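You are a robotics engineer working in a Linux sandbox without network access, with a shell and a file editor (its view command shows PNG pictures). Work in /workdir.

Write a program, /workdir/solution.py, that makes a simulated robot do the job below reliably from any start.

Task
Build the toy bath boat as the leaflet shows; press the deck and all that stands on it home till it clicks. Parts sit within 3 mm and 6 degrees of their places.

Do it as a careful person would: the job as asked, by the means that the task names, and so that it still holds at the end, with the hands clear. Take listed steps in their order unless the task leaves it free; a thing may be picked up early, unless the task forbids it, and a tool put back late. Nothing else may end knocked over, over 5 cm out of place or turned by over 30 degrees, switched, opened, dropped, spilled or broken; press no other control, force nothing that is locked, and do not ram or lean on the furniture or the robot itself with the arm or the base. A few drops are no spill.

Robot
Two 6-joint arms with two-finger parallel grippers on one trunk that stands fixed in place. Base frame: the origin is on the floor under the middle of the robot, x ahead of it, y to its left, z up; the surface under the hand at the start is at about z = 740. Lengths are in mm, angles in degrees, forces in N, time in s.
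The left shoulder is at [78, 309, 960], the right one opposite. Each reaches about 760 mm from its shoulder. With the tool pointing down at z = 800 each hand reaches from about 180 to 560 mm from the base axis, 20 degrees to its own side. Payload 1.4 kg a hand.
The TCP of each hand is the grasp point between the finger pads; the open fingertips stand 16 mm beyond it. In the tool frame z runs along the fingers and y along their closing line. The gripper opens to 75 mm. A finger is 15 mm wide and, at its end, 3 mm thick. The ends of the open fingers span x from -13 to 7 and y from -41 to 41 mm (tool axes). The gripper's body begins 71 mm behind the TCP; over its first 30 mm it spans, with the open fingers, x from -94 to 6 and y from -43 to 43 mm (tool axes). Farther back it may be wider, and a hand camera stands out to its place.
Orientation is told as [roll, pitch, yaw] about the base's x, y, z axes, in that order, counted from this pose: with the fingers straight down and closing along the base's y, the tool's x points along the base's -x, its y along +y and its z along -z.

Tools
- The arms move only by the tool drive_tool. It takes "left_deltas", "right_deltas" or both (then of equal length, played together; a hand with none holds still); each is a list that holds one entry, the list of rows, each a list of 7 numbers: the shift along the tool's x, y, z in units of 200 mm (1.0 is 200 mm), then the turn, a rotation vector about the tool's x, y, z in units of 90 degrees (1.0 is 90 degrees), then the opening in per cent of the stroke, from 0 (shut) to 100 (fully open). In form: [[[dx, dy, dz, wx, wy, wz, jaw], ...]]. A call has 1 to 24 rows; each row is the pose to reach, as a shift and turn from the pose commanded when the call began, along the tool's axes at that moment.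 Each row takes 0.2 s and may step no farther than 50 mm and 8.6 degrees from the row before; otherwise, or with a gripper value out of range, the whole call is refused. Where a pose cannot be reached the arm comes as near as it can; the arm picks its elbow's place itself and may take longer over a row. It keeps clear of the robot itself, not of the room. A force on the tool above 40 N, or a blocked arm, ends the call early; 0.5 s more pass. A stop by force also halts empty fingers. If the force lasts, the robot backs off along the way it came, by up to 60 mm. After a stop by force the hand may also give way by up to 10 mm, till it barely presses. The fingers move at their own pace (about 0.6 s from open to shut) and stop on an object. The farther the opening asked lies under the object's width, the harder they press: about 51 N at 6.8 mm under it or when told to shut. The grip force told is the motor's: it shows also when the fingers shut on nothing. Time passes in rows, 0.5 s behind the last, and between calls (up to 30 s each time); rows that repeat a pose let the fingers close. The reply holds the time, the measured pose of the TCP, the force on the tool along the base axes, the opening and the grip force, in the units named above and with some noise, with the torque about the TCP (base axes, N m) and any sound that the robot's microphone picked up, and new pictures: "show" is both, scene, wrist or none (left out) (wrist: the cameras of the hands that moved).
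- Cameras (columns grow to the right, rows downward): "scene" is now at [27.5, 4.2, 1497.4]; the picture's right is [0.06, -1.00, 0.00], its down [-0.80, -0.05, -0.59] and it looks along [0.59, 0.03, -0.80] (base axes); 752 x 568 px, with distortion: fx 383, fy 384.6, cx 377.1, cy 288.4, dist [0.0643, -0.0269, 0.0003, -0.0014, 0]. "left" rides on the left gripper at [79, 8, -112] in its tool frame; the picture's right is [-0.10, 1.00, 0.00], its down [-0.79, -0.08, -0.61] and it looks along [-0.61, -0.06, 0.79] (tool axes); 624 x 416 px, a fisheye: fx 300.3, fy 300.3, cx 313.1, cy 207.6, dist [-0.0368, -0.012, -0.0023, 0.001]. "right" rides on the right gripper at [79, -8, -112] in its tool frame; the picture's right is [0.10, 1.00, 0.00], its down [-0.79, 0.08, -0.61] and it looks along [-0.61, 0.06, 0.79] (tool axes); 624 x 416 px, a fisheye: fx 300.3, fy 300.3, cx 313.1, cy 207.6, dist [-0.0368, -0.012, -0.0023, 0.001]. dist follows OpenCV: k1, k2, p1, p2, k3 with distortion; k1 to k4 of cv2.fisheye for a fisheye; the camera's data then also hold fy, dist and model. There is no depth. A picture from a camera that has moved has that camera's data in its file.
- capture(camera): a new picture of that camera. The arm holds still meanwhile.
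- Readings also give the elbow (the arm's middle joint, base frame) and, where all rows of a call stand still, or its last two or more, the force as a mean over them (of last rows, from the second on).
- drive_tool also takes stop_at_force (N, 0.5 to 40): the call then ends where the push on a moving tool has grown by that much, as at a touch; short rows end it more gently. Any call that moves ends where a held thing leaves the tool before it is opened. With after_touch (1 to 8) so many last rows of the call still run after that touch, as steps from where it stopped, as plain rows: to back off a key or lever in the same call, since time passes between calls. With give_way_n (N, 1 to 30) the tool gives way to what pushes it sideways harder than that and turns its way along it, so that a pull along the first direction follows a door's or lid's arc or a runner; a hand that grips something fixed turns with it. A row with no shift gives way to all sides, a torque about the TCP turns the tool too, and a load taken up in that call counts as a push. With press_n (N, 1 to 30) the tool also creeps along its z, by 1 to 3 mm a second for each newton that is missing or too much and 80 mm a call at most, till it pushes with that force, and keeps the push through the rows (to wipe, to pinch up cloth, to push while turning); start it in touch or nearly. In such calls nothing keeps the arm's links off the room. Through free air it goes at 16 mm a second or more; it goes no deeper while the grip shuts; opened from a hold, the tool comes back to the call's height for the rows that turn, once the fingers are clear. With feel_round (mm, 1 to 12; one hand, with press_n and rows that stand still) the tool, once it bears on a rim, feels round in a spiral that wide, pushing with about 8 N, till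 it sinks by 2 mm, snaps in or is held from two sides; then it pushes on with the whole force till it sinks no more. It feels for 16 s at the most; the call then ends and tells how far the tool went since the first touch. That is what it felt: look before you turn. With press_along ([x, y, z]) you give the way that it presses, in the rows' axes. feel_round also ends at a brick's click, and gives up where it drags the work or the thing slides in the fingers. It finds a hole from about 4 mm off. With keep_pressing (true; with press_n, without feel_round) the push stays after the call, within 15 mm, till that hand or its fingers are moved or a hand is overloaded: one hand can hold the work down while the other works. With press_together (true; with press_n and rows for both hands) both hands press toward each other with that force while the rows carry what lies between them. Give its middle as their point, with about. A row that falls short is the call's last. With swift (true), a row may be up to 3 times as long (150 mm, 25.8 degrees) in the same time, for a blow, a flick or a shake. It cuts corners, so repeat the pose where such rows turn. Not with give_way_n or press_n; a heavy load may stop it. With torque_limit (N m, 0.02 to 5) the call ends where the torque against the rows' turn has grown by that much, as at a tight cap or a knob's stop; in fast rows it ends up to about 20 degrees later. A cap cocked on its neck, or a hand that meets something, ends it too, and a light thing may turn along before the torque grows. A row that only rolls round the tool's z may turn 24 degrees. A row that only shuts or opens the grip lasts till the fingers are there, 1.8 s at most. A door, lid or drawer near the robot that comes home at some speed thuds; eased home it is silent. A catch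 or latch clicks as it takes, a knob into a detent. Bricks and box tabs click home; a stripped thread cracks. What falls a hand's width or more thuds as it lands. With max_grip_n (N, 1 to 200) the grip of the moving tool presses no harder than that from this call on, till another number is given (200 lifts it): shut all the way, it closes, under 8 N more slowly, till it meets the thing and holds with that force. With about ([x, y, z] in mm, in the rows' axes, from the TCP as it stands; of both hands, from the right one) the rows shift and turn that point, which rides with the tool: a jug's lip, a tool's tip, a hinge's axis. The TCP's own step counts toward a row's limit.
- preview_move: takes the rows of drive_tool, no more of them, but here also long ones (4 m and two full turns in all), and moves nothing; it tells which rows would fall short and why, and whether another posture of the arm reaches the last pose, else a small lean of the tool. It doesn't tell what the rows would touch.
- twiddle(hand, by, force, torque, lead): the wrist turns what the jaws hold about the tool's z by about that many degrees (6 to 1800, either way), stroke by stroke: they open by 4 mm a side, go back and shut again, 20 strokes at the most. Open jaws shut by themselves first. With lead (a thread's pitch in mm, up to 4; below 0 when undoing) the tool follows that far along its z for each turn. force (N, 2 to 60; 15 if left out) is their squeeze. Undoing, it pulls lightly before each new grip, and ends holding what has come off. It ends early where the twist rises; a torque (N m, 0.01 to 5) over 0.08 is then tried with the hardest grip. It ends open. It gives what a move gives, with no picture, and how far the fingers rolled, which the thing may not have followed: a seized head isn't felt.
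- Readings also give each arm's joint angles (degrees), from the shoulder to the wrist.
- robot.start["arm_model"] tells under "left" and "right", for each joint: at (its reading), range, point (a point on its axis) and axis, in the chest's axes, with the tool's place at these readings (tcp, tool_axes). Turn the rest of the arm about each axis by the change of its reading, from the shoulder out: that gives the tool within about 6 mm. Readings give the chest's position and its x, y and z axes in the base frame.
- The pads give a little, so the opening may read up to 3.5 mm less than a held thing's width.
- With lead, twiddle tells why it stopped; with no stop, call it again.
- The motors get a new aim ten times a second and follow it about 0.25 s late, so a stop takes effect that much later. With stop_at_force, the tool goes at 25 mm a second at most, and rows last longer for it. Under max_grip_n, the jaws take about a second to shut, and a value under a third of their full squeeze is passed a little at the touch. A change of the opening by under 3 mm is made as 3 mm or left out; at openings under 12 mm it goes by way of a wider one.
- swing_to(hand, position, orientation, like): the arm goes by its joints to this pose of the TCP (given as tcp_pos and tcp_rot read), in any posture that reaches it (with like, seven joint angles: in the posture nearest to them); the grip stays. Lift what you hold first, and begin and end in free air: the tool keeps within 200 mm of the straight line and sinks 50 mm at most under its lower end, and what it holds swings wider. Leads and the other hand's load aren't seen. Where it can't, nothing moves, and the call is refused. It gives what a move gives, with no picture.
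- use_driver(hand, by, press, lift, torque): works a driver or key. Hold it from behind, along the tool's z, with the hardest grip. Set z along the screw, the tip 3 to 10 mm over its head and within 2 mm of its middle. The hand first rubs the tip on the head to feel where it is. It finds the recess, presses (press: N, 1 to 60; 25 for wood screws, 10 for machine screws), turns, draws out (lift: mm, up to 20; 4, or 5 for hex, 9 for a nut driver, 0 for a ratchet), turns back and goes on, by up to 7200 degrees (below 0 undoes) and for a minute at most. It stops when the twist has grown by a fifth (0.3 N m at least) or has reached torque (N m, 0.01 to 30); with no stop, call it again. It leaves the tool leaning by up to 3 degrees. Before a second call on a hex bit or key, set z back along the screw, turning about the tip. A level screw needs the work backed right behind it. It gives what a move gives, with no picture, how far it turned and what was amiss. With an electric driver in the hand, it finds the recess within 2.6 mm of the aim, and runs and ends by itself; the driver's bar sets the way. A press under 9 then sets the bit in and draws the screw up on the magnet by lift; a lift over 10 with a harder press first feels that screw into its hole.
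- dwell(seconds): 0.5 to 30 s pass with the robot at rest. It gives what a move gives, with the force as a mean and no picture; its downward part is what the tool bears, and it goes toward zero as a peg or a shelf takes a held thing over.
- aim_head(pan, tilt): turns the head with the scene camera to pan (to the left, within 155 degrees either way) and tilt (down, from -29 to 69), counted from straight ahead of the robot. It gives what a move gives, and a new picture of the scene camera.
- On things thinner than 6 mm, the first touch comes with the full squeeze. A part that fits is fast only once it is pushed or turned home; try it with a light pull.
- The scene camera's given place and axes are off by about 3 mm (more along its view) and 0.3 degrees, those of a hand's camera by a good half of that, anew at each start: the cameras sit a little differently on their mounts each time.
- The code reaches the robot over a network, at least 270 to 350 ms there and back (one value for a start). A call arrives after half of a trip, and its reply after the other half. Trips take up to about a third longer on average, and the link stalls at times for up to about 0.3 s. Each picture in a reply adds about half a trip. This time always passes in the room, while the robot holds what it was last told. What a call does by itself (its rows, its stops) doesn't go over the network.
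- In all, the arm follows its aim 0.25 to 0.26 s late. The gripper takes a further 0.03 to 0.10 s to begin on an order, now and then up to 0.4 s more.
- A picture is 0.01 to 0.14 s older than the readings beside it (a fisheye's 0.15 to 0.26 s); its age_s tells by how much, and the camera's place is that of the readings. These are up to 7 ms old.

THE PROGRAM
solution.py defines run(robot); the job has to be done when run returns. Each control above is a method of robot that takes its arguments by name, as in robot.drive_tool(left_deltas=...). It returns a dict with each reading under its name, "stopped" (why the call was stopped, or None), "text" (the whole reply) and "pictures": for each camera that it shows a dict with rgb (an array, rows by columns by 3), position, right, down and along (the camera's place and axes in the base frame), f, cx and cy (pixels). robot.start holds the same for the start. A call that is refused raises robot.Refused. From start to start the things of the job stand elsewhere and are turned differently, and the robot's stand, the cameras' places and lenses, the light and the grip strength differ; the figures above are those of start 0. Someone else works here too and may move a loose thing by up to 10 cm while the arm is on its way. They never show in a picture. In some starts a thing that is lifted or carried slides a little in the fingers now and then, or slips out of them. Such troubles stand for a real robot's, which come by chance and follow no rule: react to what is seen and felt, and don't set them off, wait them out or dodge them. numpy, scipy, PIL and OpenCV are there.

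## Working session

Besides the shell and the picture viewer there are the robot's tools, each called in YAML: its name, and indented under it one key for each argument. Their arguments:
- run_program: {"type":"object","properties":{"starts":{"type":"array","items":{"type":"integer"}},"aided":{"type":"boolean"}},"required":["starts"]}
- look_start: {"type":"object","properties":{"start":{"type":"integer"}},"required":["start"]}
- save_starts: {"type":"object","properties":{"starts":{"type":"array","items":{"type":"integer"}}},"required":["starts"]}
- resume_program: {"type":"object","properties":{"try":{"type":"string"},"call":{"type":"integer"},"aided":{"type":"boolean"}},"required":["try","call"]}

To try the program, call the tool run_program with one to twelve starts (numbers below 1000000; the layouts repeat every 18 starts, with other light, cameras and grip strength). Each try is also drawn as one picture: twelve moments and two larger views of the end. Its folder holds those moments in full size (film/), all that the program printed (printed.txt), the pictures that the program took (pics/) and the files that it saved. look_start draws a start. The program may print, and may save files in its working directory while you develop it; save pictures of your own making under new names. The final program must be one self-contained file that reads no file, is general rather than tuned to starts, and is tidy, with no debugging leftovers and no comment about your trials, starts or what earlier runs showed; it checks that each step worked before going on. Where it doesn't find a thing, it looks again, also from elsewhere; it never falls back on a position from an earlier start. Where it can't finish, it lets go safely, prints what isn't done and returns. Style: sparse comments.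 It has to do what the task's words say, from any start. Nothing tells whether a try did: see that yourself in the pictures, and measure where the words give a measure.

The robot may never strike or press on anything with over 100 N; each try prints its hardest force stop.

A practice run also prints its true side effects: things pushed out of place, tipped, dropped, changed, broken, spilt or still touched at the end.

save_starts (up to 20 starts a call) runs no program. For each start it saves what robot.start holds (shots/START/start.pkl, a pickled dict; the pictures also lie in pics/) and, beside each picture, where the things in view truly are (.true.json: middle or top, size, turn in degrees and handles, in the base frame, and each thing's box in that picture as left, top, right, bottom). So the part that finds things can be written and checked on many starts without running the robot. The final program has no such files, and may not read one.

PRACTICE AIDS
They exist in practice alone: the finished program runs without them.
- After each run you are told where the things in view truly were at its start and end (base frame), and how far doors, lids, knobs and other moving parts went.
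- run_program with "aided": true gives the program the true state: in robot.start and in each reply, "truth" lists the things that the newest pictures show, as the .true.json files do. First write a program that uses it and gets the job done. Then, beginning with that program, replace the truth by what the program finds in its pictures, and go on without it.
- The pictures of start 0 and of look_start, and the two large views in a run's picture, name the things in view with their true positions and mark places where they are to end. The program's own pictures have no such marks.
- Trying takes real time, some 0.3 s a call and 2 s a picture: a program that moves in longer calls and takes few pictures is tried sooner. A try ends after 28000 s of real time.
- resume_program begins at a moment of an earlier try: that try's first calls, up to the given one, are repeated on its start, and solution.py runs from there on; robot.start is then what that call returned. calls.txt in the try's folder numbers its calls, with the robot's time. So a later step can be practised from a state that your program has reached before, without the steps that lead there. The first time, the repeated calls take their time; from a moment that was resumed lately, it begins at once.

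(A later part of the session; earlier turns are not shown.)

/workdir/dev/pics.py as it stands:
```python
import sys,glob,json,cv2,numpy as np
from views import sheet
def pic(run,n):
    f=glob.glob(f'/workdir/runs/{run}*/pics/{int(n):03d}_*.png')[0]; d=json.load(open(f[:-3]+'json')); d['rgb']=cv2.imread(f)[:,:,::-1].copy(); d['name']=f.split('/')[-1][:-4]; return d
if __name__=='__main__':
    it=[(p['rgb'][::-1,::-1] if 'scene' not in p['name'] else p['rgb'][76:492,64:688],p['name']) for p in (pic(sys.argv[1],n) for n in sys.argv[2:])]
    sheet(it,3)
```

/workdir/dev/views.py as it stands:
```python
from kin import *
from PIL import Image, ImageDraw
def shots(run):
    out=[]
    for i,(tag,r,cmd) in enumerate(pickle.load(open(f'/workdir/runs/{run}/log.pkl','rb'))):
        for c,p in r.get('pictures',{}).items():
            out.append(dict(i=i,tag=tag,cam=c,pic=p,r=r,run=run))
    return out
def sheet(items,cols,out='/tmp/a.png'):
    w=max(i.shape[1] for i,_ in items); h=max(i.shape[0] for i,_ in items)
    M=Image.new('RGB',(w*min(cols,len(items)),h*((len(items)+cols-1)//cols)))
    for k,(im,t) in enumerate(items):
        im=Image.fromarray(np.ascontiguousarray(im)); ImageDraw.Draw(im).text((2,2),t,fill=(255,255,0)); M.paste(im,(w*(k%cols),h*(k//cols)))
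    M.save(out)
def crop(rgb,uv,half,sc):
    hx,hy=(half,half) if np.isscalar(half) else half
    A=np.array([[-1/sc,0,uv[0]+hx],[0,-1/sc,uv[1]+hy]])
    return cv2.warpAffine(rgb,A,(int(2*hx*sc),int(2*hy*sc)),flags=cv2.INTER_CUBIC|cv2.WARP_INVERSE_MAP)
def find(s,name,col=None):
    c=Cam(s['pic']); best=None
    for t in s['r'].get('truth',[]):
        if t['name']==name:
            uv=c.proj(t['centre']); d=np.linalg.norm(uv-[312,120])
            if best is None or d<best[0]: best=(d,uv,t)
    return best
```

run_program:
  starts: [212,213,214,215,216,217,218,219,220,221,222,223]
  aided: false

```text
start 212: the program ran to its end; ended at 1897 s after 1181 calls; force stops 0; side effects: none; picture: runs/027_start212/film.png
truly, at the start (base frame, mm): red boat hull middle [360.0, 240.0, 760.0], turned -157.0 degrees; steel ballast block middle [630.0, 216.0, 749.0], turned 119.0 degrees; green paddle axle middle [601.0, 491.0, 765.0], turned 132.0 degrees; orange life ring middle [482.0, 450.0, 744.0], turned 22.0 degrees; orange life ring middle [404.0, 395.0, 744.0], turned 32.0 degrees; beige boat deck middle [529.0, 194.0, 757.0], turned 97.0 degrees; black bollard middle [632.0, 357.0, 748.0], turned 163.0 degrees; black bollard middle [586.0, 414.0, 748.0], turned -137.0 degrees; white cabin middle [356.0, -97.0, 758.0], turned 123.0 degrees; blue wheelhouse middle [501.0, -253.0, 753.0], turned -155.0 degrees; red roof middle [447.0, -165.0, 749.0], turned -62.0 degrees; green beacon middle [401.0, 22.0, 749.0], turned 136.0 degrees; white mast middle [528.0, -51.0, 795.0], turned -91.0 degrees; blue pennant middle [625.0, 31.0, 744.0], turned 134.0 degrees; yellow smokestack middle [657.0, -182.0, 749.0], turned -93.0 degrees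; yellow smokestack middle [303.0, -174.0, 749.0], turned -173.0 degrees
truly, at the end (base frame, mm): red boat hull middle [326.0, -4.0, 760.0], turned 180.0 degrees; green paddle axle middle [340.0, -5.0, 769.0], turned -1.0 degrees; orange life ring middle [405.0, -5.0, 800.0], turned 140.0 degrees; beige boat deck middle [326.0, -4.0, 790.0], turned 179.0 degrees; black bollard middle [284.0, -19.0, 794.0], turned -55.0 degrees; black bollard middle [284.0, 13.0, 794.0], turned -45.0 degrees; white cabin middle [343.0, -4.0, 804.0], turned 179.0 degrees; blue wheelhouse middle [319.0, -4.0, 830.0], turned 179.0 degrees; red roof middle [319.0, -4.0, 850.0], turned -1.0 degrees; green beacon middle [319.0, -4.0, 861.0], turned -93.0 degrees; white mast middle [254.0, -3.0, 831.0], turned -11.0 degrees; blue pennant middle [268.0, -3.0, 877.0], turned 179.0 degrees; yellow smokestack middle [347.0, -4.0, 834.0], turned 161.0 degrees; yellow smokestack middle [371.0, -4.0, 834.0], turned -79.0 degrees
Setback: the roof is not where it was
The boat is built.

start 213: the program ran to its end; ended at 2318 s after 1354 calls; force stops 0; side effects: none; picture: runs/027_start213/film.png
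truly, at the start (base frame, mm): red boat hull middle [469.0, 124.0, 760.0], turned 93.0 degrees; steel ballast block middle [716.0, 209.0, 749.0], turned 105.0 degrees; green paddle axle middle [680.0, 477.0, 765.0], turned 81.0 degrees; orange life ring middle [571.0, 238.0, 744.0], turned 25.0 degrees; orange life ring middle [284.0, 322.0, 744.0], turned -19.0 degrees; beige boat deck middle [612.0, 17.0, 757.0], turned 98.0 degrees; black bollard middle [547.0, 368.0, 748.0], turned 135.0 degrees; black bollard middle [542.0, 287.0, 748.0], turned -159.0 degrees; white cabin middle [526.0, -333.0, 758.0], turned -129.0 degrees; blue wheelhouse middle [697.0, -19.0, 753.0], turned 40.0 degrees; red roof middle [767.0, -115.0, 749.0], turned 68.0 degrees; green beacon middle [404.0, -25.0, 749.0], turned 35.0 degrees; white mast middle [593.0, -160.0, 795.0], turned -93.0 degrees; blue pennant middle [332.0, -236.0, 744.0], turned -65.0 degrees; yellow smokestack middle [671.0, -256.0, 749.0], turned -78.0 degrees; yellow smokestack middle [347.0, 31.0, 749.0], turned -167.0 degrees
truly, at the end (base frame, mm): red boat hull middle [320.0, 2.0, 760.0], turned 180.0 degrees; green paddle axle middle [335.0, 1.0, 769.0], turned 0.0 degrees; orange life ring middle [399.0, 1.0, 800.0], turned -28.0 degrees; beige boat deck middle [320.0, 2.0, 790.0], turned 180.0 degrees; black bollard middle [279.0, 18.0, 794.0], turned 25.0 degrees; black bollard middle [278.0, -14.0, 794.0], turned -59.0 degrees; white cabin middle [337.0, 2.0, 804.0], turned 179.0 degrees; blue wheelhouse middle [313.0, 2.0, 830.0], turned 179.0 degrees; red roof middle [313.0, 2.0, 850.0], turned 179.0 degrees; green beacon middle [313.0, 2.0, 860.0], turned -134.0 degrees; white mast middle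 [248.0, 2.0, 831.0], turned -76.0 degrees; blue pennant middle [262.0, 2.0, 877.0], turned -180.0 degrees; yellow smokestack middle [341.0, 2.0, 834.0], turned 169.0 degrees; yellow smokestack middle [365.0, 1.0, 834.0], turned 146.0 degrees
Setback: the ballast is not where it seemed
The boat is built.

start 214: the program ran to its end; ended at 2173 s after 1352 calls; force stops 0; side effects: none; picture: runs/027_start214/film.png
truly, at the start (base frame, mm): red boat hull middle [325.0, -160.0, 760.0], turned -173.0 degrees; steel ballast block middle [575.0, 248.0, 749.0], turned 6.0 degrees; green paddle axle middle [404.0, 377.0, 765.0], turned 19.0 degrees; orange life ring middle [290.0, 177.0, 744.0], turned -161.0 degrees; orange life ring middle [405.0, 257.0, 744.0], turned 144.0 degrees; beige boat deck middle [483.0, 34.0, 757.0], turned -157.0 degrees; black bollard middle [303.0, 282.0, 748.0], turned 63.0 degrees; black bollard middle [346.0, 186.0, 748.0], turned 95.0 degrees; white cabin middle [303.0, 42.0, 758.0], turned -108.0 degrees; blue wheelhouse middle [631.0, -240.0, 753.0], turned -80.0 degrees; red roof middle [608.0, -103.0, 749.0], turned -98.0 degrees; green beacon middle [500.0, -91.0, 749.0], turned 76.0 degrees; white mast middle [550.0, -190.0, 795.0], turned -90.0 degrees; blue pennant middle [440.0, -296.0, 744.0], turned 56.0 degrees; yellow smokestack middle [211.0, -264.0, 749.0], turned -40.0 degrees; yellow smokestack middle [297.0, -69.0, 749.0], turned -136.0 degrees
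truly, at the end (base frame, mm): red boat hull middle [316.0, -38.0, 760.0], turned 166.0 degrees; green paddle axle middle [331.0, -42.0, 769.0], turned 166.0 degrees; orange life ring middle [394.0, -57.0, 800.0], turned -84.0 degrees; beige boat deck middle [316.0, -38.0, 790.0], turned 166.0 degrees; black bollard middle [280.0, -12.0, 794.0], turned 44.0 degrees; black bollard middle [272.0, -43.0, 794.0], turned 156.0 degrees; white cabin middle [333.0, -42.0, 804.0], turned 166.0 degrees; blue wheelhouse middle [310.0, -36.0, 830.0], turned 166.0 degrees; red roof middle [310.0, -36.0, 850.0], turned -14.0 degrees; green beacon middle [310.0, -36.0, 860.0], turned -63.0 degrees; white mast middle [247.0, -21.0, 831.0], turned -13.0 degrees; blue pennant middle [260.0, -24.0, 877.0], turned 166.0 degrees; yellow smokestack middle [337.0, -43.0, 834.0], turned 174.0 degrees; yellow smokestack middle [360.0, -49.0, 834.0], turned 161.0 degrees
Setback: the deck is not where it was
Setback: the hull is not where it was
The boat is built.

start 215: the program ran to its end; ended at 1959 s after 1198 calls; force stops 0; side effects: none; picture: runs/027_start215/film.png
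truly, at the start (base frame, mm): red boat hull middle [392.0, 263.0, 760.0], turned 36.0 degrees; steel ballast block middle [234.0, 662.0, 749.0], turned 60.0 degrees; green paddle axle middle [269.0, 506.0, 765.0], turned 161.0 degrees; orange life ring middle [641.0, 387.0, 744.0], turned 15.0 degrees; orange life ring middle [351.0, 612.0, 744.0], turned 144.0 degrees; beige boat deck middle [542.0, 290.0, 757.0], turned -93.0 degrees; black bollard middle [632.0, 432.0, 748.0], turned -166.0 degrees; black bollard middle [496.0, 544.0, 748.0], turned 27.0 degrees; white cabin middle [270.0, -125.0, 758.0], turned 164.0 degrees; blue wheelhouse middle [436.0, 15.0, 753.0], turned 66.0 degrees; red roof middle [371.0, 132.0, 749.0], turned -52.0 degrees; white mast middle [623.0, 90.0, 795.0], turned -112.0 degrees; blue pennant middle [607.0, 272.0, 744.0], turned 91.0 degrees; yellow smokestack middle [489.0, -107.0, 749.0], turned -85.0 degrees; yellow smokestack middle [252.0, 8.0, 749.0], turned -178.0 degrees; peg board middle [608.0, 53.0, 750.0], turned -112.0 degrees
truly, at the end (base frame, mm): red boat hull middle [320.0, -6.0, 760.0], turned -180.0 degrees; green paddle axle middle [335.0, -7.0, 769.0], turned 0.0 degrees; orange life ring middle [399.0, -6.0, 800.0], turned -127.0 degrees; beige boat deck middle [320.0, -6.0, 790.0], turned -180.0 degrees; black bollard middle [279.0, -22.0, 794.0], turned -36.0 degrees; black bollard middle [278.0, 10.0, 794.0], turned 97.0 degrees; white cabin middle [338.0, -6.0, 804.0], turned -180.0 degrees; blue wheelhouse middle [314.0, -6.0, 830.0], turned -179.0 degrees; red roof middle [314.0, -6.0, 850.0], turned 0.0 degrees; green beacon middle [314.0, -6.0, 860.0], turned 41.0 degrees; white mast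 middle [249.0, -7.0, 831.0], turned -75.0 degrees; blue pennant middle [262.0, -6.0, 877.0], turned -180.0 degrees; yellow smokestack middle [366.0, -6.0, 834.0], turned -53.0 degrees; yellow smokestack middle [342.0, -6.0, 834.0], turned -161.0 degrees
The boat is built.

start 216: the program ran to its end; ended at 1885 s after 1177 calls; force stops 0; side effects: none; picture: runs/027_start216/film.png
truly, at the start (base frame, mm): red boat hull middle [695.0, -118.0, 760.0], turned -90.0 degrees; steel ballast block middle [665.0, 218.0, 749.0], turned 8.0 degrees; green paddle axle middle [433.0, 284.0, 765.0], turned -171.0 degrees; orange life ring middle [523.0, 191.0, 744.0], turned 127.0 degrees; orange life ring middle [510.0, 319.0, 744.0], turned 38.0 degrees; beige boat deck middle [407.0, 94.0, 757.0], turned -5.0 degrees; black bollard middle [393.0, 183.0, 748.0], turned 130.0 degrees; black bollard middle [462.0, 194.0, 748.0], turned 57.0 degrees; white cabin middle [578.0, -5.0, 758.0], turned -112.0 degrees; blue wheelhouse middle [379.0, -94.0, 753.0], turned 20.0 degrees; red roof middle [459.0, -115.0, 749.0], turned -25.0 degrees; green beacon middle [479.0, -236.0, 749.0], turned -42.0 degrees; white mast middle [587.0, -119.0, 795.0], turned -118.0 degrees; blue pennant middle [725.0, -271.0, 744.0], turned -158.0 degrees; yellow smokestack middle [369.0, -301.0, 749.0], turned 113.0 degrees; yellow smokestack middle [569.0, -411.0, 749.0], turned 60.0 degrees
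truly, at the end (base frame, mm): red boat hull middle [331.0, -3.0, 760.0], turned 178.0 degrees; green paddle axle middle [346.0, -4.0, 769.0], turned 178.0 degrees; orange life ring middle [410.0, -7.0, 800.0], turned 171.0 degrees; beige boat deck middle [331.0, -3.0, 790.0], turned 178.0 degrees; black bollard middle [289.0, -17.0, 794.0], turned -117.0 degrees; black bollard middle [290.0, 15.0, 794.0], turned 167.0 degrees; white cabin middle [348.0, -4.0, 804.0], turned 178.0 degrees; blue wheelhouse middle [324.0, -3.0, 830.0], turned 178.0 degrees; red roof middle [324.0, -3.0, 850.0], turned -2.0 degrees; green beacon middle [324.0, -3.0, 860.0], turned 34.0 degrees; white mast middle [260.0, 0.0, 831.0], turned -125.0 degrees; blue pennant middle [273.0, -1.0, 877.0], turned 178.0 degrees; yellow smokestack middle [376.0, -5.0, 834.0], turned 123.0 degrees; yellow smokestack middle [352.0, -4.0, 834.0], turned -41.0 degrees
Setback: something is in the way under the stack
The boat is built.

start 217: the program ran to its end; ended at 1948 s after 1219 calls; force stops 0; side effects: none; picture: runs/027_start217/film.png
truly, at the start (base frame, mm): red boat hull middle [486.0, -91.0, 760.0], turned 161.0 degrees; steel ballast block middle [687.0, 366.0, 749.0], turned 53.0 degrees; green paddle axle middle [660.0, 251.0, 765.0], turned 125.0 degrees; orange life ring middle [469.0, 201.0, 744.0], turned -143.0 degrees; orange life ring middle [629.0, -4.0, 744.0], turned 171.0 degrees; beige boat deck middle [716.0, 26.0, 757.0], turned 103.0 degrees; black bollard middle [461.0, 269.0, 748.0], turned 23.0 degrees; black bollard middle [570.0, 92.0, 748.0], turned -86.0 degrees; white cabin middle [699.0, -150.0, 758.0], turned 160.0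 degrees; blue wheelhouse middle [416.0, -308.0, 753.0], turned -113.0 degrees; red roof middle [485.0, -331.0, 749.0], turned -110.0 degrees; green beacon middle [429.0, -391.0, 749.0], turned 4.0 degrees; white mast middle [634.0, -293.0, 795.0], turned -71.0 degrees; blue pennant middle [367.0, -397.0, 744.0], turned 69.0 degrees; yellow smokestack middle [547.0, 37.0, 749.0], turned -41.0 degrees; yellow smokestack middle [552.0, -356.0, 749.0], turned 71.0 degrees
truly, at the end (base frame, mm): red boat hull middle [315.0, 1.0, 760.0], turned -180.0 degrees; green paddle axle middle [329.0, 0.0, 769.0], turned 0.0 degrees; orange life ring middle [394.0, 1.0, 800.0], turned -99.0 degrees; beige boat deck middle [315.0, 1.0, 790.0], turned -180.0 degrees; black bollard middle [273.0, 17.0, 794.0], turned 122.0 degrees; black bollard middle [273.0, -15.0, 794.0], turned -59.0 degrees; white cabin middle [332.0, 1.0, 804.0], turned -180.0 degrees; blue wheelhouse middle [308.0, 1.0, 830.0], turned -180.0 degrees; red roof middle [308.0, 1.0, 850.0], turned 180.0 degrees; green beacon middle [308.0, 1.0, 860.0], turned 116.0 degrees; white mast middle [243.0, 1.0, 831.0], turned -72.0 degrees; blue pennant middle [257.0, 1.0, 877.0], turned -179.0 degrees; yellow smokestack middle [360.0, 1.0, 834.0], turned 168.0 degrees; yellow smokestack middle [336.0, 1.0, 834.0], turned -178.0 degrees
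The boat is built.

start 218: the program ran to its end; ended at 1855 s after 1135 calls; force stops 0; side effects: none; picture: runs/027_start218/film.png
truly, at the start (base frame, mm): red boat hull middle [363.0, 205.0, 760.0], turned -178.0 degrees; steel ballast block middle [477.0, 332.0, 749.0], turned 56.0 degrees; green paddle axle middle [455.0, 533.0, 765.0], turned -8.0 degrees; orange life ring middle [650.0, 315.0, 744.0], turned -92.0 degrees; orange life ring middle [449.0, 626.0, 744.0], turned 142.0 degrees; beige boat deck middle [569.0, 248.0, 757.0], turned -91.0 degrees; black bollard middle [502.0, 394.0, 748.0], turned -59.0 degrees; black bollard middle [421.0, 310.0, 748.0], turned 154.0 degrees; white cabin middle [440.0, 107.0, 758.0], turned 12.0 degrees; blue wheelhouse middle [720.0, 255.0, 753.0], turned 35.0 degrees; red roof middle [642.0, 223.0, 749.0], turned -20.0 degrees; green beacon middle [358.0, -56.0, 749.0], turned -49.0 degrees; white mast middle [546.0, 5.0, 795.0], turned -103.0 degrees; blue pennant middle [631.0, -41.0, 744.0], turned -145.0 degrees; yellow smokestack middle [335.0, 124.0, 749.0], turned -103.0 degrees; yellow smokestack middle [447.0, -35.0, 749.0], turned 158.0 degrees
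truly, at the end (base frame, mm): red boat hull middle [335.0, -14.0, 760.0], turned 175.0 degrees; green paddle axle middle [349.0, -16.0, 769.0], turned 175.0 degrees; orange life ring middle [414.0, -22.0, 800.0], turned 43.0 degrees; beige boat deck middle [335.0, -14.0, 790.0], turned 175.0 degrees; black bollard middle [295.0, 5.0, 794.0], turned -167.0 degrees; black bollard middle [292.0, -26.0, 794.0], turned -126.0 degrees; white cabin middle [353.0, -16.0, 804.0], turned 175.0 degrees; blue wheelhouse middle [329.0, -14.0, 830.0], turned 175.0 degrees; red roof middle [329.0, -14.0, 850.0], turned -5.0 degrees; green beacon middle [329.0, -14.0, 860.0], turned -78.0 degrees; white mast middle [264.0, -8.0, 831.0], turned -61.0 degrees; blue pennant middle [278.0, -9.0, 877.0], turned 175.0 degrees; yellow smokestack middle [381.0, -19.0, 834.0], turned 60.0 degrees; yellow smokestack middle [357.0, -16.0, 834.0], turned -178.0 degrees
The boat is built.

start 219: the program ran to its end; ended at 2061 s after 1219 calls; force stops 0; side effects: none; picture: runs/027_start219/film.png
truly, at the start (base frame, mm): red boat hull middle [353.0, 207.0, 760.0], turned -160.0 degrees; steel ballast block middle [507.0, 556.0, 749.0], turned 69.0 degrees; green paddle axle middle [508.0, 414.0, 765.0], turned -129.0 degrees; orange life ring middle [680.0, 62.0, 744.0], turned 81.0 degrees; orange life ring middle [425.0, 493.0, 744.0], turned 93.0 degrees; beige boat deck middle [515.0, 73.0, 757.0], turned -96.0 degrees; black bollard middle [566.0, 228.0, 748.0], turned 45.0 degrees; black bollard middle [439.0, 308.0, 748.0], turned 149.0 degrees; white cabin middle [405.0, -8.0, 758.0], turned -80.0 degrees; blue wheelhouse middle [503.0, -111.0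, 753.0], turned 85.0 degrees; red roof middle [624.0, 195.0, 749.0], turned 91.0 degrees; green beacon middle [581.0, -264.0, 749.0], turned -166.0 degrees; white mast middle [608.0, -76.0, 795.0], turned -81.0 degrees; blue pennant middle [470.0, -245.0, 744.0], turned -74.0 degrees; yellow smokestack middle [758.0, 71.0, 749.0], turned 42.0 degrees; yellow smokestack middle [425.0, -124.0, 749.0], turned 16.0 degrees
truly, at the end (base frame, mm): red boat hull middle [324.0, 1.0, 760.0], turned -178.0 degrees; green paddle axle middle [339.0, 0.0, 769.0], turned -179.0 degrees; orange life ring middle [403.0, 3.0, 800.0], turned -165.0 degrees; beige boat deck middle [324.0, 1.0, 790.0], turned -178.0 degrees; black bollard middle [282.0, 16.0, 794.0], turned -48.0 degrees; black bollard middle [283.0, -16.0, 794.0], turned -123.0 degrees; white cabin middle [342.0, 1.0, 804.0], turned -179.0 degrees; blue wheelhouse middle [318.0, 1.0, 830.0], turned -179.0 degrees; red roof middle [318.0, 1.0, 850.0], turned 1.0 degrees; green beacon middle [318.0, 1.0, 860.0], turned 93.0 degrees; white mast middle [253.0, -1.0, 831.0], turned -109.0 degrees; blue pennant middle [266.0, -1.0, 877.0], turned -178.0 degrees; yellow smokestack middle [346.0, 1.0, 834.0], turned 68.0 degrees; yellow smokestack middle [370.0, 2.0, 834.0], turned 178.0 degrees
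Setback: the left arm stopped: stopped in row 5 (left hand): the held thing left the tool; the commanded pose is now the measured one
The boat is built.

start 220: the program ran to its end; ended at 1984 s after 1232 calls; force stops 0; side effects: none; picture: runs/027_start220/film.png
truly, at the start (base frame, mm): red boat hull middle [549.0, 84.0, 760.0], turned -91.0 degrees; steel ballast block middle [415.0, 5.0, 749.0], turned 28.0 degrees; green paddle axle middle [426.0, 514.0, 765.0], turned -62.0 degrees; orange life ring middle [341.0, 194.0, 744.0], turned -147.0 degrees; orange life ring middle [372.0, 330.0, 744.0], turned -131.0 degrees; beige boat deck middle [722.0, 280.0, 757.0], turned -21.0 degrees; black bollard middle [454.0, 146.0, 748.0], turned -129.0 degrees; black bollard middle [673.0, 161.0, 748.0], turned -158.0 degrees; white cabin middle [307.0, -13.0, 758.0], turned 28.0 degrees; blue wheelhouse middle [688.0, 21.0, 753.0], turned 3.0 degrees; red roof middle [390.0, -135.0, 749.0], turned 121.0 degrees; green beacon middle [593.0, -222.0, 749.0], turned 105.0 degrees; white mast middle [577.0, -86.0, 795.0], turned -53.0 degrees; blue pennant middle [675.0, -179.0, 744.0], turned 25.0 degrees; yellow smokestack middle [568.0, -282.0, 749.0], turned -56.0 degrees; yellow smokestack middle [381.0, -308.0, 749.0], turned -165.0 degrees
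truly, at the end (base frame, mm): red boat hull middle [323.0, -2.0, 760.0], turned 180.0 degrees; green paddle axle middle [337.0, -2.0, 769.0], turned 180.0 degrees; orange life ring middle [403.0, -3.0, 800.0], turned -23.0 degrees; beige boat deck middle [323.0, -2.0, 790.0], turned 179.0 degrees; black bollard middle [281.0, -17.0, 794.0], turned -14.0 degrees; black bollard middle [282.0, 15.0, 794.0], turned -16.0 degrees; white cabin middle [341.0, -2.0, 804.0], turned 179.0 degrees; blue wheelhouse middle [317.0, -2.0, 830.0], turned 179.0 degrees; red roof middle [317.0, -2.0, 850.0], turned -180.0 degrees; green beacon middle [317.0, -2.0, 860.0], turned -155.0 degrees; white mast middle [252.0, -1.0, 831.0], turned -4.0 degrees; blue pennant middle [265.0, -1.0, 877.0], turned 179.0 degrees; yellow smokestack middle [345.0, -2.0, 834.0], turned -158.0 degrees; yellow smokestack middle [369.0, -2.0, 834.0], turned 24.0 degrees
Setback: the left arm stopped: stopped in row 5 (left hand): the held thing left the tool; the commanded pose is now the measured one
Setback: the left arm stopped: stopped in row 1 (left hand): the held thing left the tool; the commanded pose is now the measured one
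The boat is built.

start 221: the program ran to its end; ended at 1850 s after 1191 calls; force stops 1, the hardest at 40 N; side effects: none; picture: runs/027_start221/film.png
truly, at the start (base frame, mm): red boat hull middle [675.0, -60.0, 760.0], turned -48.0 degrees; steel ballast block middle [509.0, -48.0, 749.0], turned -10.0 degrees; green paddle axle middle [378.0, 288.0, 765.0], turned 15.0 degrees; orange life ring middle [525.0, 152.0, 744.0], turned -10.0 degrees; orange life ring middle [554.0, 225.0, 744.0], turned 102.0 degrees; beige boat deck middle [412.0, -9.0, 757.0], turned -93.0 degrees; black bollard middle [468.0, 159.0, 748.0], turned -146.0 degrees; black bollard middle [563.0, 67.0, 748.0], turned 133.0 degrees; white cabin middle [426.0, -235.0, 758.0], turned -151.0 degrees; blue wheelhouse middle [445.0, -397.0, 753.0], turned -69.0 degrees; red roof middle [496.0, -110.0, 749.0], turned -68.0 degrees; green beacon middle [534.0, -253.0, 749.0], turned 53.0 degrees; white mast middle [688.0, -269.0, 795.0], turned -101.0 degrees; blue pennant middle [528.0, -434.0, 744.0], turned -10.0 degrees; yellow smokestack middle [613.0, -195.0, 749.0], turned -40.0 degrees; yellow smokestack middle [523.0, -338.0, 749.0], turned 86.0 degrees
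truly, at the end (base frame, mm): red boat hull middle [320.0, 5.0, 760.0], turned 178.0 degrees; green paddle axle middle [334.0, 4.0, 769.0], turned -2.0 degrees; orange life ring middle [399.0, 2.0, 791.0], turned -48.0 degrees; orange life ring middle [400.0, 2.0, 800.0], turned 48.0 degrees; beige boat deck middle [320.0, 5.0, 790.0], turned 178.0 degrees; black bollard middle [278.0, -10.0, 794.0], turned -32.0 degrees; black bollard middle [279.0, 22.0, 794.0], turned -45.0 degrees; white cabin middle [337.0, 4.0, 804.0], turned 178.0 degrees; blue wheelhouse middle [313.0, 5.0, 830.0], turned 178.0 degrees; red roof middle [313.0, 5.0, 850.0], turned -1.0 degrees; green beacon middle [313.0, 5.0, 860.0], turned 144.0 degrees; white mast middle [248.0, 7.0, 831.0], turned -79.0 degrees; blue pennant middle [262.0, 6.0, 877.0], turned 179.0 degrees; yellow smokestack middle [365.0, 3.0, 834.0], turned 21.0 degrees; yellow smokestack middle [341.0, 4.0, 834.0], turned -175.0 degrees
Setback: the right arm stopped: stopped in row 1 (right hand): the force on the tool passed its limit at 40 N (the readings are from after the stop); the commanded pose is now the measured one
Setback: the stack is not where it was
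The boat is built.

start 222: the program ran to its end; ended at 1881 s after 1219 calls; force stops 0; side effects: none; picture: runs/027_start222/film.png
truly, at the start (base frame, mm): red boat hull middle [314.0, -145.0, 760.0], turned 87.0 degrees; steel ballast block middle [563.0, 158.0, 749.0], turned -163.0 degrees; green paddle axle middle [609.0, 321.0, 765.0], turned 77.0 degrees; orange life ring middle [458.0, 78.0, 744.0], turned -24.0 degrees; orange life ring middle [657.0, -8.0, 744.0], turned -71.0 degrees; beige boat deck middle [564.0, -57.0, 757.0], turned -104.0 degrees; black bollard middle [323.0, 321.0, 748.0], turned 122.0 degrees; black bollard middle [430.0, -29.0, 748.0], turned 21.0 degrees; white cabin middle [301.0, -375.0, 758.0], turned -93.0 degrees; blue wheelhouse middle [658.0, -133.0, 753.0], turned 73.0 degrees; red roof middle [381.0, -41.0, 749.0], turned 4.0 degrees; green beacon middle [275.0, -292.0, 749.0], turned 157.0 degrees; white mast middle [621.0, -234.0, 795.0], turned -81.0 degrees; blue pennant middle [499.0, -334.0, 744.0], turned 160.0 degrees; yellow smokestack middle [393.0, -271.0, 749.0], turned 45.0 degrees; yellow smokestack middle [628.0, -400.0, 749.0], turned 21.0 degrees
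truly, at the end (base frame, mm): red boat hull middle [323.0, -27.0, 760.0], turned 171.0 degrees; green paddle axle middle [336.0, -31.0, 769.0], turned 171.0 degrees; orange life ring middle [401.0, -40.0, 800.0], turned 65.0 degrees; beige boat deck middle [322.0, -27.0, 790.0], turned 171.0 degrees; black bollard middle [284.0, -5.0, 794.0], turned 106.0 degrees; black bollard middle [279.0, -37.0, 794.0], turned 96.0 degrees; white cabin middle [340.0, -30.0, 804.0], turned 171.0 degrees; blue wheelhouse middle [316.0, -26.0, 830.0], turned 171.0 degrees; red roof middle [316.0, -26.0, 850.0], turned -9.0 degrees; green beacon middle [316.0, -26.0, 860.0], turned 141.0 degrees; white mast middle [252.0, -16.0, 831.0], turned -72.0 degrees; blue pennant middle [265.0, -19.0, 877.0], turned 171.0 degrees; yellow smokestack middle [367.0, -34.0, 834.0], turned 176.0 degrees; yellow smokestack middle [344.0, -31.0, 834.0], turned 165.0 degrees
Setback: the hull is not where it was
The boat is built.

start 223: the program ran to its end; ended at 1841 s after 1129 calls; force stops 0; side effects: none; picture: runs/027_start223/film.png
truly, at the start (base frame, mm): red boat hull middle [520.0, -193.0, 760.0], turned -1.0 degrees; steel ballast block middle [296.0, 35.0, 749.0], turned -89.0 degrees; green paddle axle middle [289.0, 329.0, 765.0], turned -7.0 degrees; orange life ring middle [598.0, 59.0, 744.0], turned -140.0 degrees; orange life ring middle [400.0, -24.0, 744.0], turned -145.0 degrees; beige boat deck middle [566.0, -51.0, 757.0], turned -161.0 degrees; black bollard middle [402.0, 85.0, 748.0], turned 17.0 degrees; black bollard middle [534.0, 76.0, 748.0], turned 84.0 degrees; white cabin middle [331.0, -243.0, 758.0], turned -32.0 degrees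; blue wheelhouse middle [330.0, -43.0, 753.0], turned 87.0 degrees; red roof middle [316.0, -408.0, 749.0], turned -117.0 degrees; green beacon middle [440.0, -528.0, 749.0], turned -44.0 degrees; white mast middle [595.0, -312.0, 795.0], turned -93.0 degrees; blue pennant middle [526.0, -369.0, 744.0], turned 173.0 degrees; yellow smokestack middle [350.0, -484.0, 749.0], turned -55.0 degrees; yellow smokestack middle [437.0, -279.0, 749.0], turned 99.0 degrees
truly, at the end (base frame, mm): red boat hull middle [322.0, 0.0, 760.0], turned 180.0 degrees; green paddle axle middle [337.0, -2.0, 769.0], turned -180.0 degrees; orange life ring middle [402.0, -1.0, 800.0], turned 29.0 degrees; beige boat deck middle [322.0, 0.0, 790.0], turned -180.0 degrees; black bollard middle [281.0, -16.0, 794.0], turned 131.0 degrees; black bollard middle [281.0, 16.0, 794.0], turned 10.0 degrees; white cabin middle [340.0, 0.0, 804.0], turned -180.0 degrees; blue wheelhouse middle [316.0, 0.0, 830.0], turned -180.0 degrees; red roof middle [316.0, 0.0, 850.0], turned -180.0 degrees; green beacon middle [316.0, 0.0, 860.0], turned 84.0 degrees; white mast middle [251.0, 0.0, 831.0], turned 154.0 degrees; blue pennant middle [265.0, 0.0, 877.0], turned -180.0 degrees; yellow smokestack middle [344.0, 0.0, 834.0], turned -163.0 degrees; yellow smokestack middle [368.0, 0.0, 834.0], turned -174.0 degrees
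The boat is built.
```

```bash
cd /workdir; cmp solution.py /tmp/sol_027.py && cmp solution.py runs/027_start223/solution.py && echo "solution.py = tested clean build"
grep -B3 -A2 -E "leant|hull=0.0" runs/026_start201/log.txt | cut -c1-260
for s in 221 216 219 220 214 222; do echo "== $s"; awk '{print $4}' runs/027_start$s/calls.txt | sort | uniq -c | tr '\n' ' '; grep -v -E " (drive_tool|capture)$" runs/027_start$s/calls.txt | cut -c1-200; done
```

```text
solution.py = tested clean build
PICK stack call 793 t=1382.7 left at[292.4 238.7 748.9] z-axis[-0.   0.5 -0.9] q[ 41.  41. 118.  41. 112. -45.] hold(0, 0, 35) pad(0.4, 0.0, 10.5) open 30.0 -> [390. 200. 740.] up[0. 0. 1.] q[ 39.  35. 121.  27. 150.  93.]
  look 795 hand hull=0.9 deck=0.4 
  settle 798 miss 1.1
  look 799 hand hull=0.0 
  settle 807 miss 1.2
  look 810 hand hull=0.0 stac*=0.5  held [ 0.  -0.4  1.4  0.2 -0.1 -0.4] sd[0.3 0.2 0.4 0.6 0.6 0.5] true-est [-4.6 -1.5 -0.1] tilt 90 yaw -178.0/1
  width 16.8
  look 814 hand stac*=0.9  held [ 1.3 -0.1  0.8 -0.1  3.1 -0.1] sd[0.5 0.2 0.7 0.6 2.  0.5] true-est [-4.3 -1.8 -0.5] tilt 1 yaw -8.0/-135
== 221
      1 aim_head     220 capture     969 drive_tool       1 swing_to 3 2.4 s aim_head
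166 305.1 s swing_to
== 216
      1 aim_head     221 capture     955 drive_tool 3 2.5 s aim_head
== 219
      1 aim_head     226 capture     991 drive_tool       1 swing_to 3 2.5 s aim_head
73 170.8 s swing_to
== 220
      1 aim_head     231 capture     998 drive_tool       2 swing_to 3 2.3 s aim_head
42 107.2 s swing_to
131 289.8 s swing_to
== 214
      1 aim_head     232 capture    1118 drive_tool       1 swing_to 3 2.6 s aim_head
402 695.7 s swing_to
== 222
      1 aim_head     231 capture     986 drive_tool       1 swing_to 3 2.3 s aim_head
388 612.2 s swing_to
```

```bash
cd /workdir/dev && cat > /tmp/t.py <<'E'
import sys,glob; sys.path.insert(0,'/workdir/dev')
from pics import *
it=[]
for s in range(212,224):
    fs=sorted(glob.glob(f'/workdir/runs/027_start{s}/pics/*.png'),key=lambda f:int(f.split('/')[-1].split('_')[0]))
    sc=[k for k,f in enumerate(fs) if 'scene' in f][-1]
    im=cv2.imread(fs[-1])[::-1,::-1,::-1][90:416,140:484]
    it.append((im,f"{s} {fs[-1].split('/')[-1]}"))
sheet(it,4)
E
python /tmp/t.py
```

```text
(no output)
```

View /tmp/a.png

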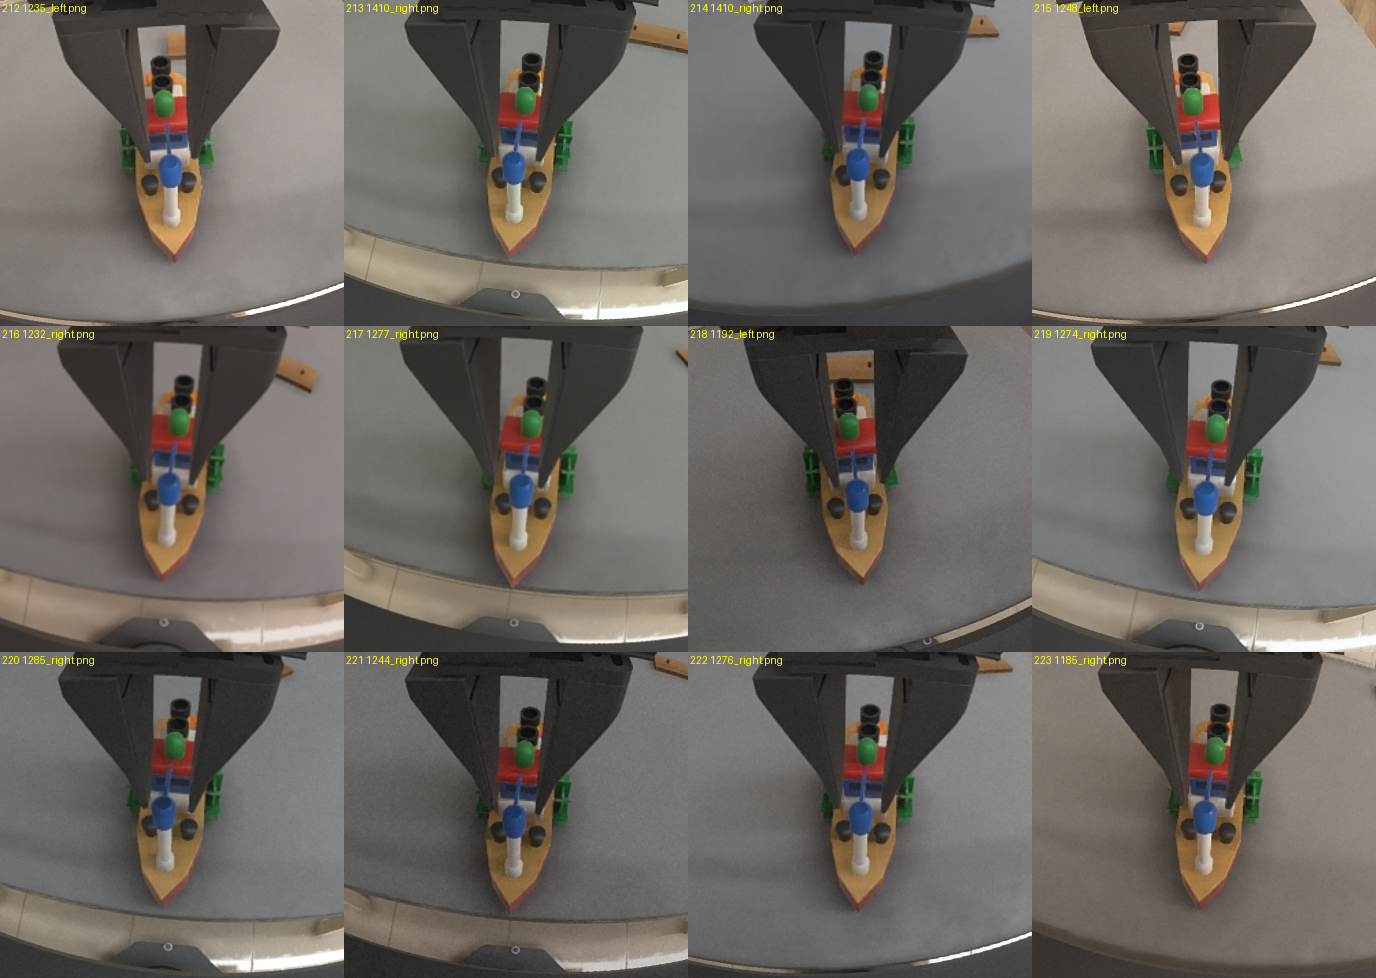

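```bash
cd /workdir; cmp solution.py /tmp/sol_027.py && echo same; ls runs | grep 027; cat dev/pics.py; for s in 221 216 214 222; do echo "=== $s"; cat runs/027_start$s/printed.txt | head -40; done
```

```text
same
027_start212
027_start213
027_start214
027_start215
027_start216
027_start217
027_start218
027_start219
027_start220
027_start221
027_start222
027_start223
import sys,glob,json,cv2,numpy as np
from views import sheet
def pic(run,n):
    f=glob.glob(f'/workdir/runs/{run}*/pics/{int(n):03d}_*.png')[0]; d=json.load(open(f[:-3]+'json')); d['rgb']=cv2.imread(f)[:,:,::-1].copy(); d['name']=f.split('/')[-1][:-4]; return d
if __name__=='__main__':
    it=[(p['rgb'][::-1,::-1] if 'scene' not in p['name'] else p['rgb'][76:492,64:688],p['name']) for p in (pic(sys.argv[1],n) for n in sys.argv[2:])]
    sheet(it,3)
=== 221
Setback: the right arm stopped: stopped in row 1 (right hand): the force on the tool passed its limit at 40 N (the readings are from after the stop); the commanded pose is now the measured one
Setback: the stack is not where it was
The boat is built.
=== 216
Setback: something is in the way under the stack
The boat is built.
=== 214
Setback: the deck is not where it was
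Setback: the hull is not where it was
The boat is built.
=== 222
Setback: the hull is not where it was
The boat is built.
```

```bash
cd /workdir; ls runs/027_start221; sed -n 150,175p runs/027_start221/calls.txt | cut -c1-260
```

```text
calls.txt
film
film.png
pics
printed.txt
solution.py
150 281.4 s capture
151 283.6 s drive_tool
152 284.6 s drive_tool
153 285.6 s drive_tool
154 286.6 s drive_tool
155 287.6 s drive_tool
156 288.6 s drive_tool
157 289.6 s drive_tool
158 290.6 s drive_tool
159 291.7 s drive_tool
160 292.7 s drive_tool
161 294.1 s drive_tool
162 295.9 s drive_tool
163 296.2 s capture
164 302.4 s drive_tool
165 304.0 s drive_tool
166 305.1 s swing_to
167 305.4 s capture
168 311.8 s drive_tool
169 313.0 s drive_tool
170 313.3 s capture
171 320.2 s drive_tool
172 321.4 s drive_tool
173 327.1 s drive_tool
174 329.9 s drive_tool
175 330.2 s capture
```

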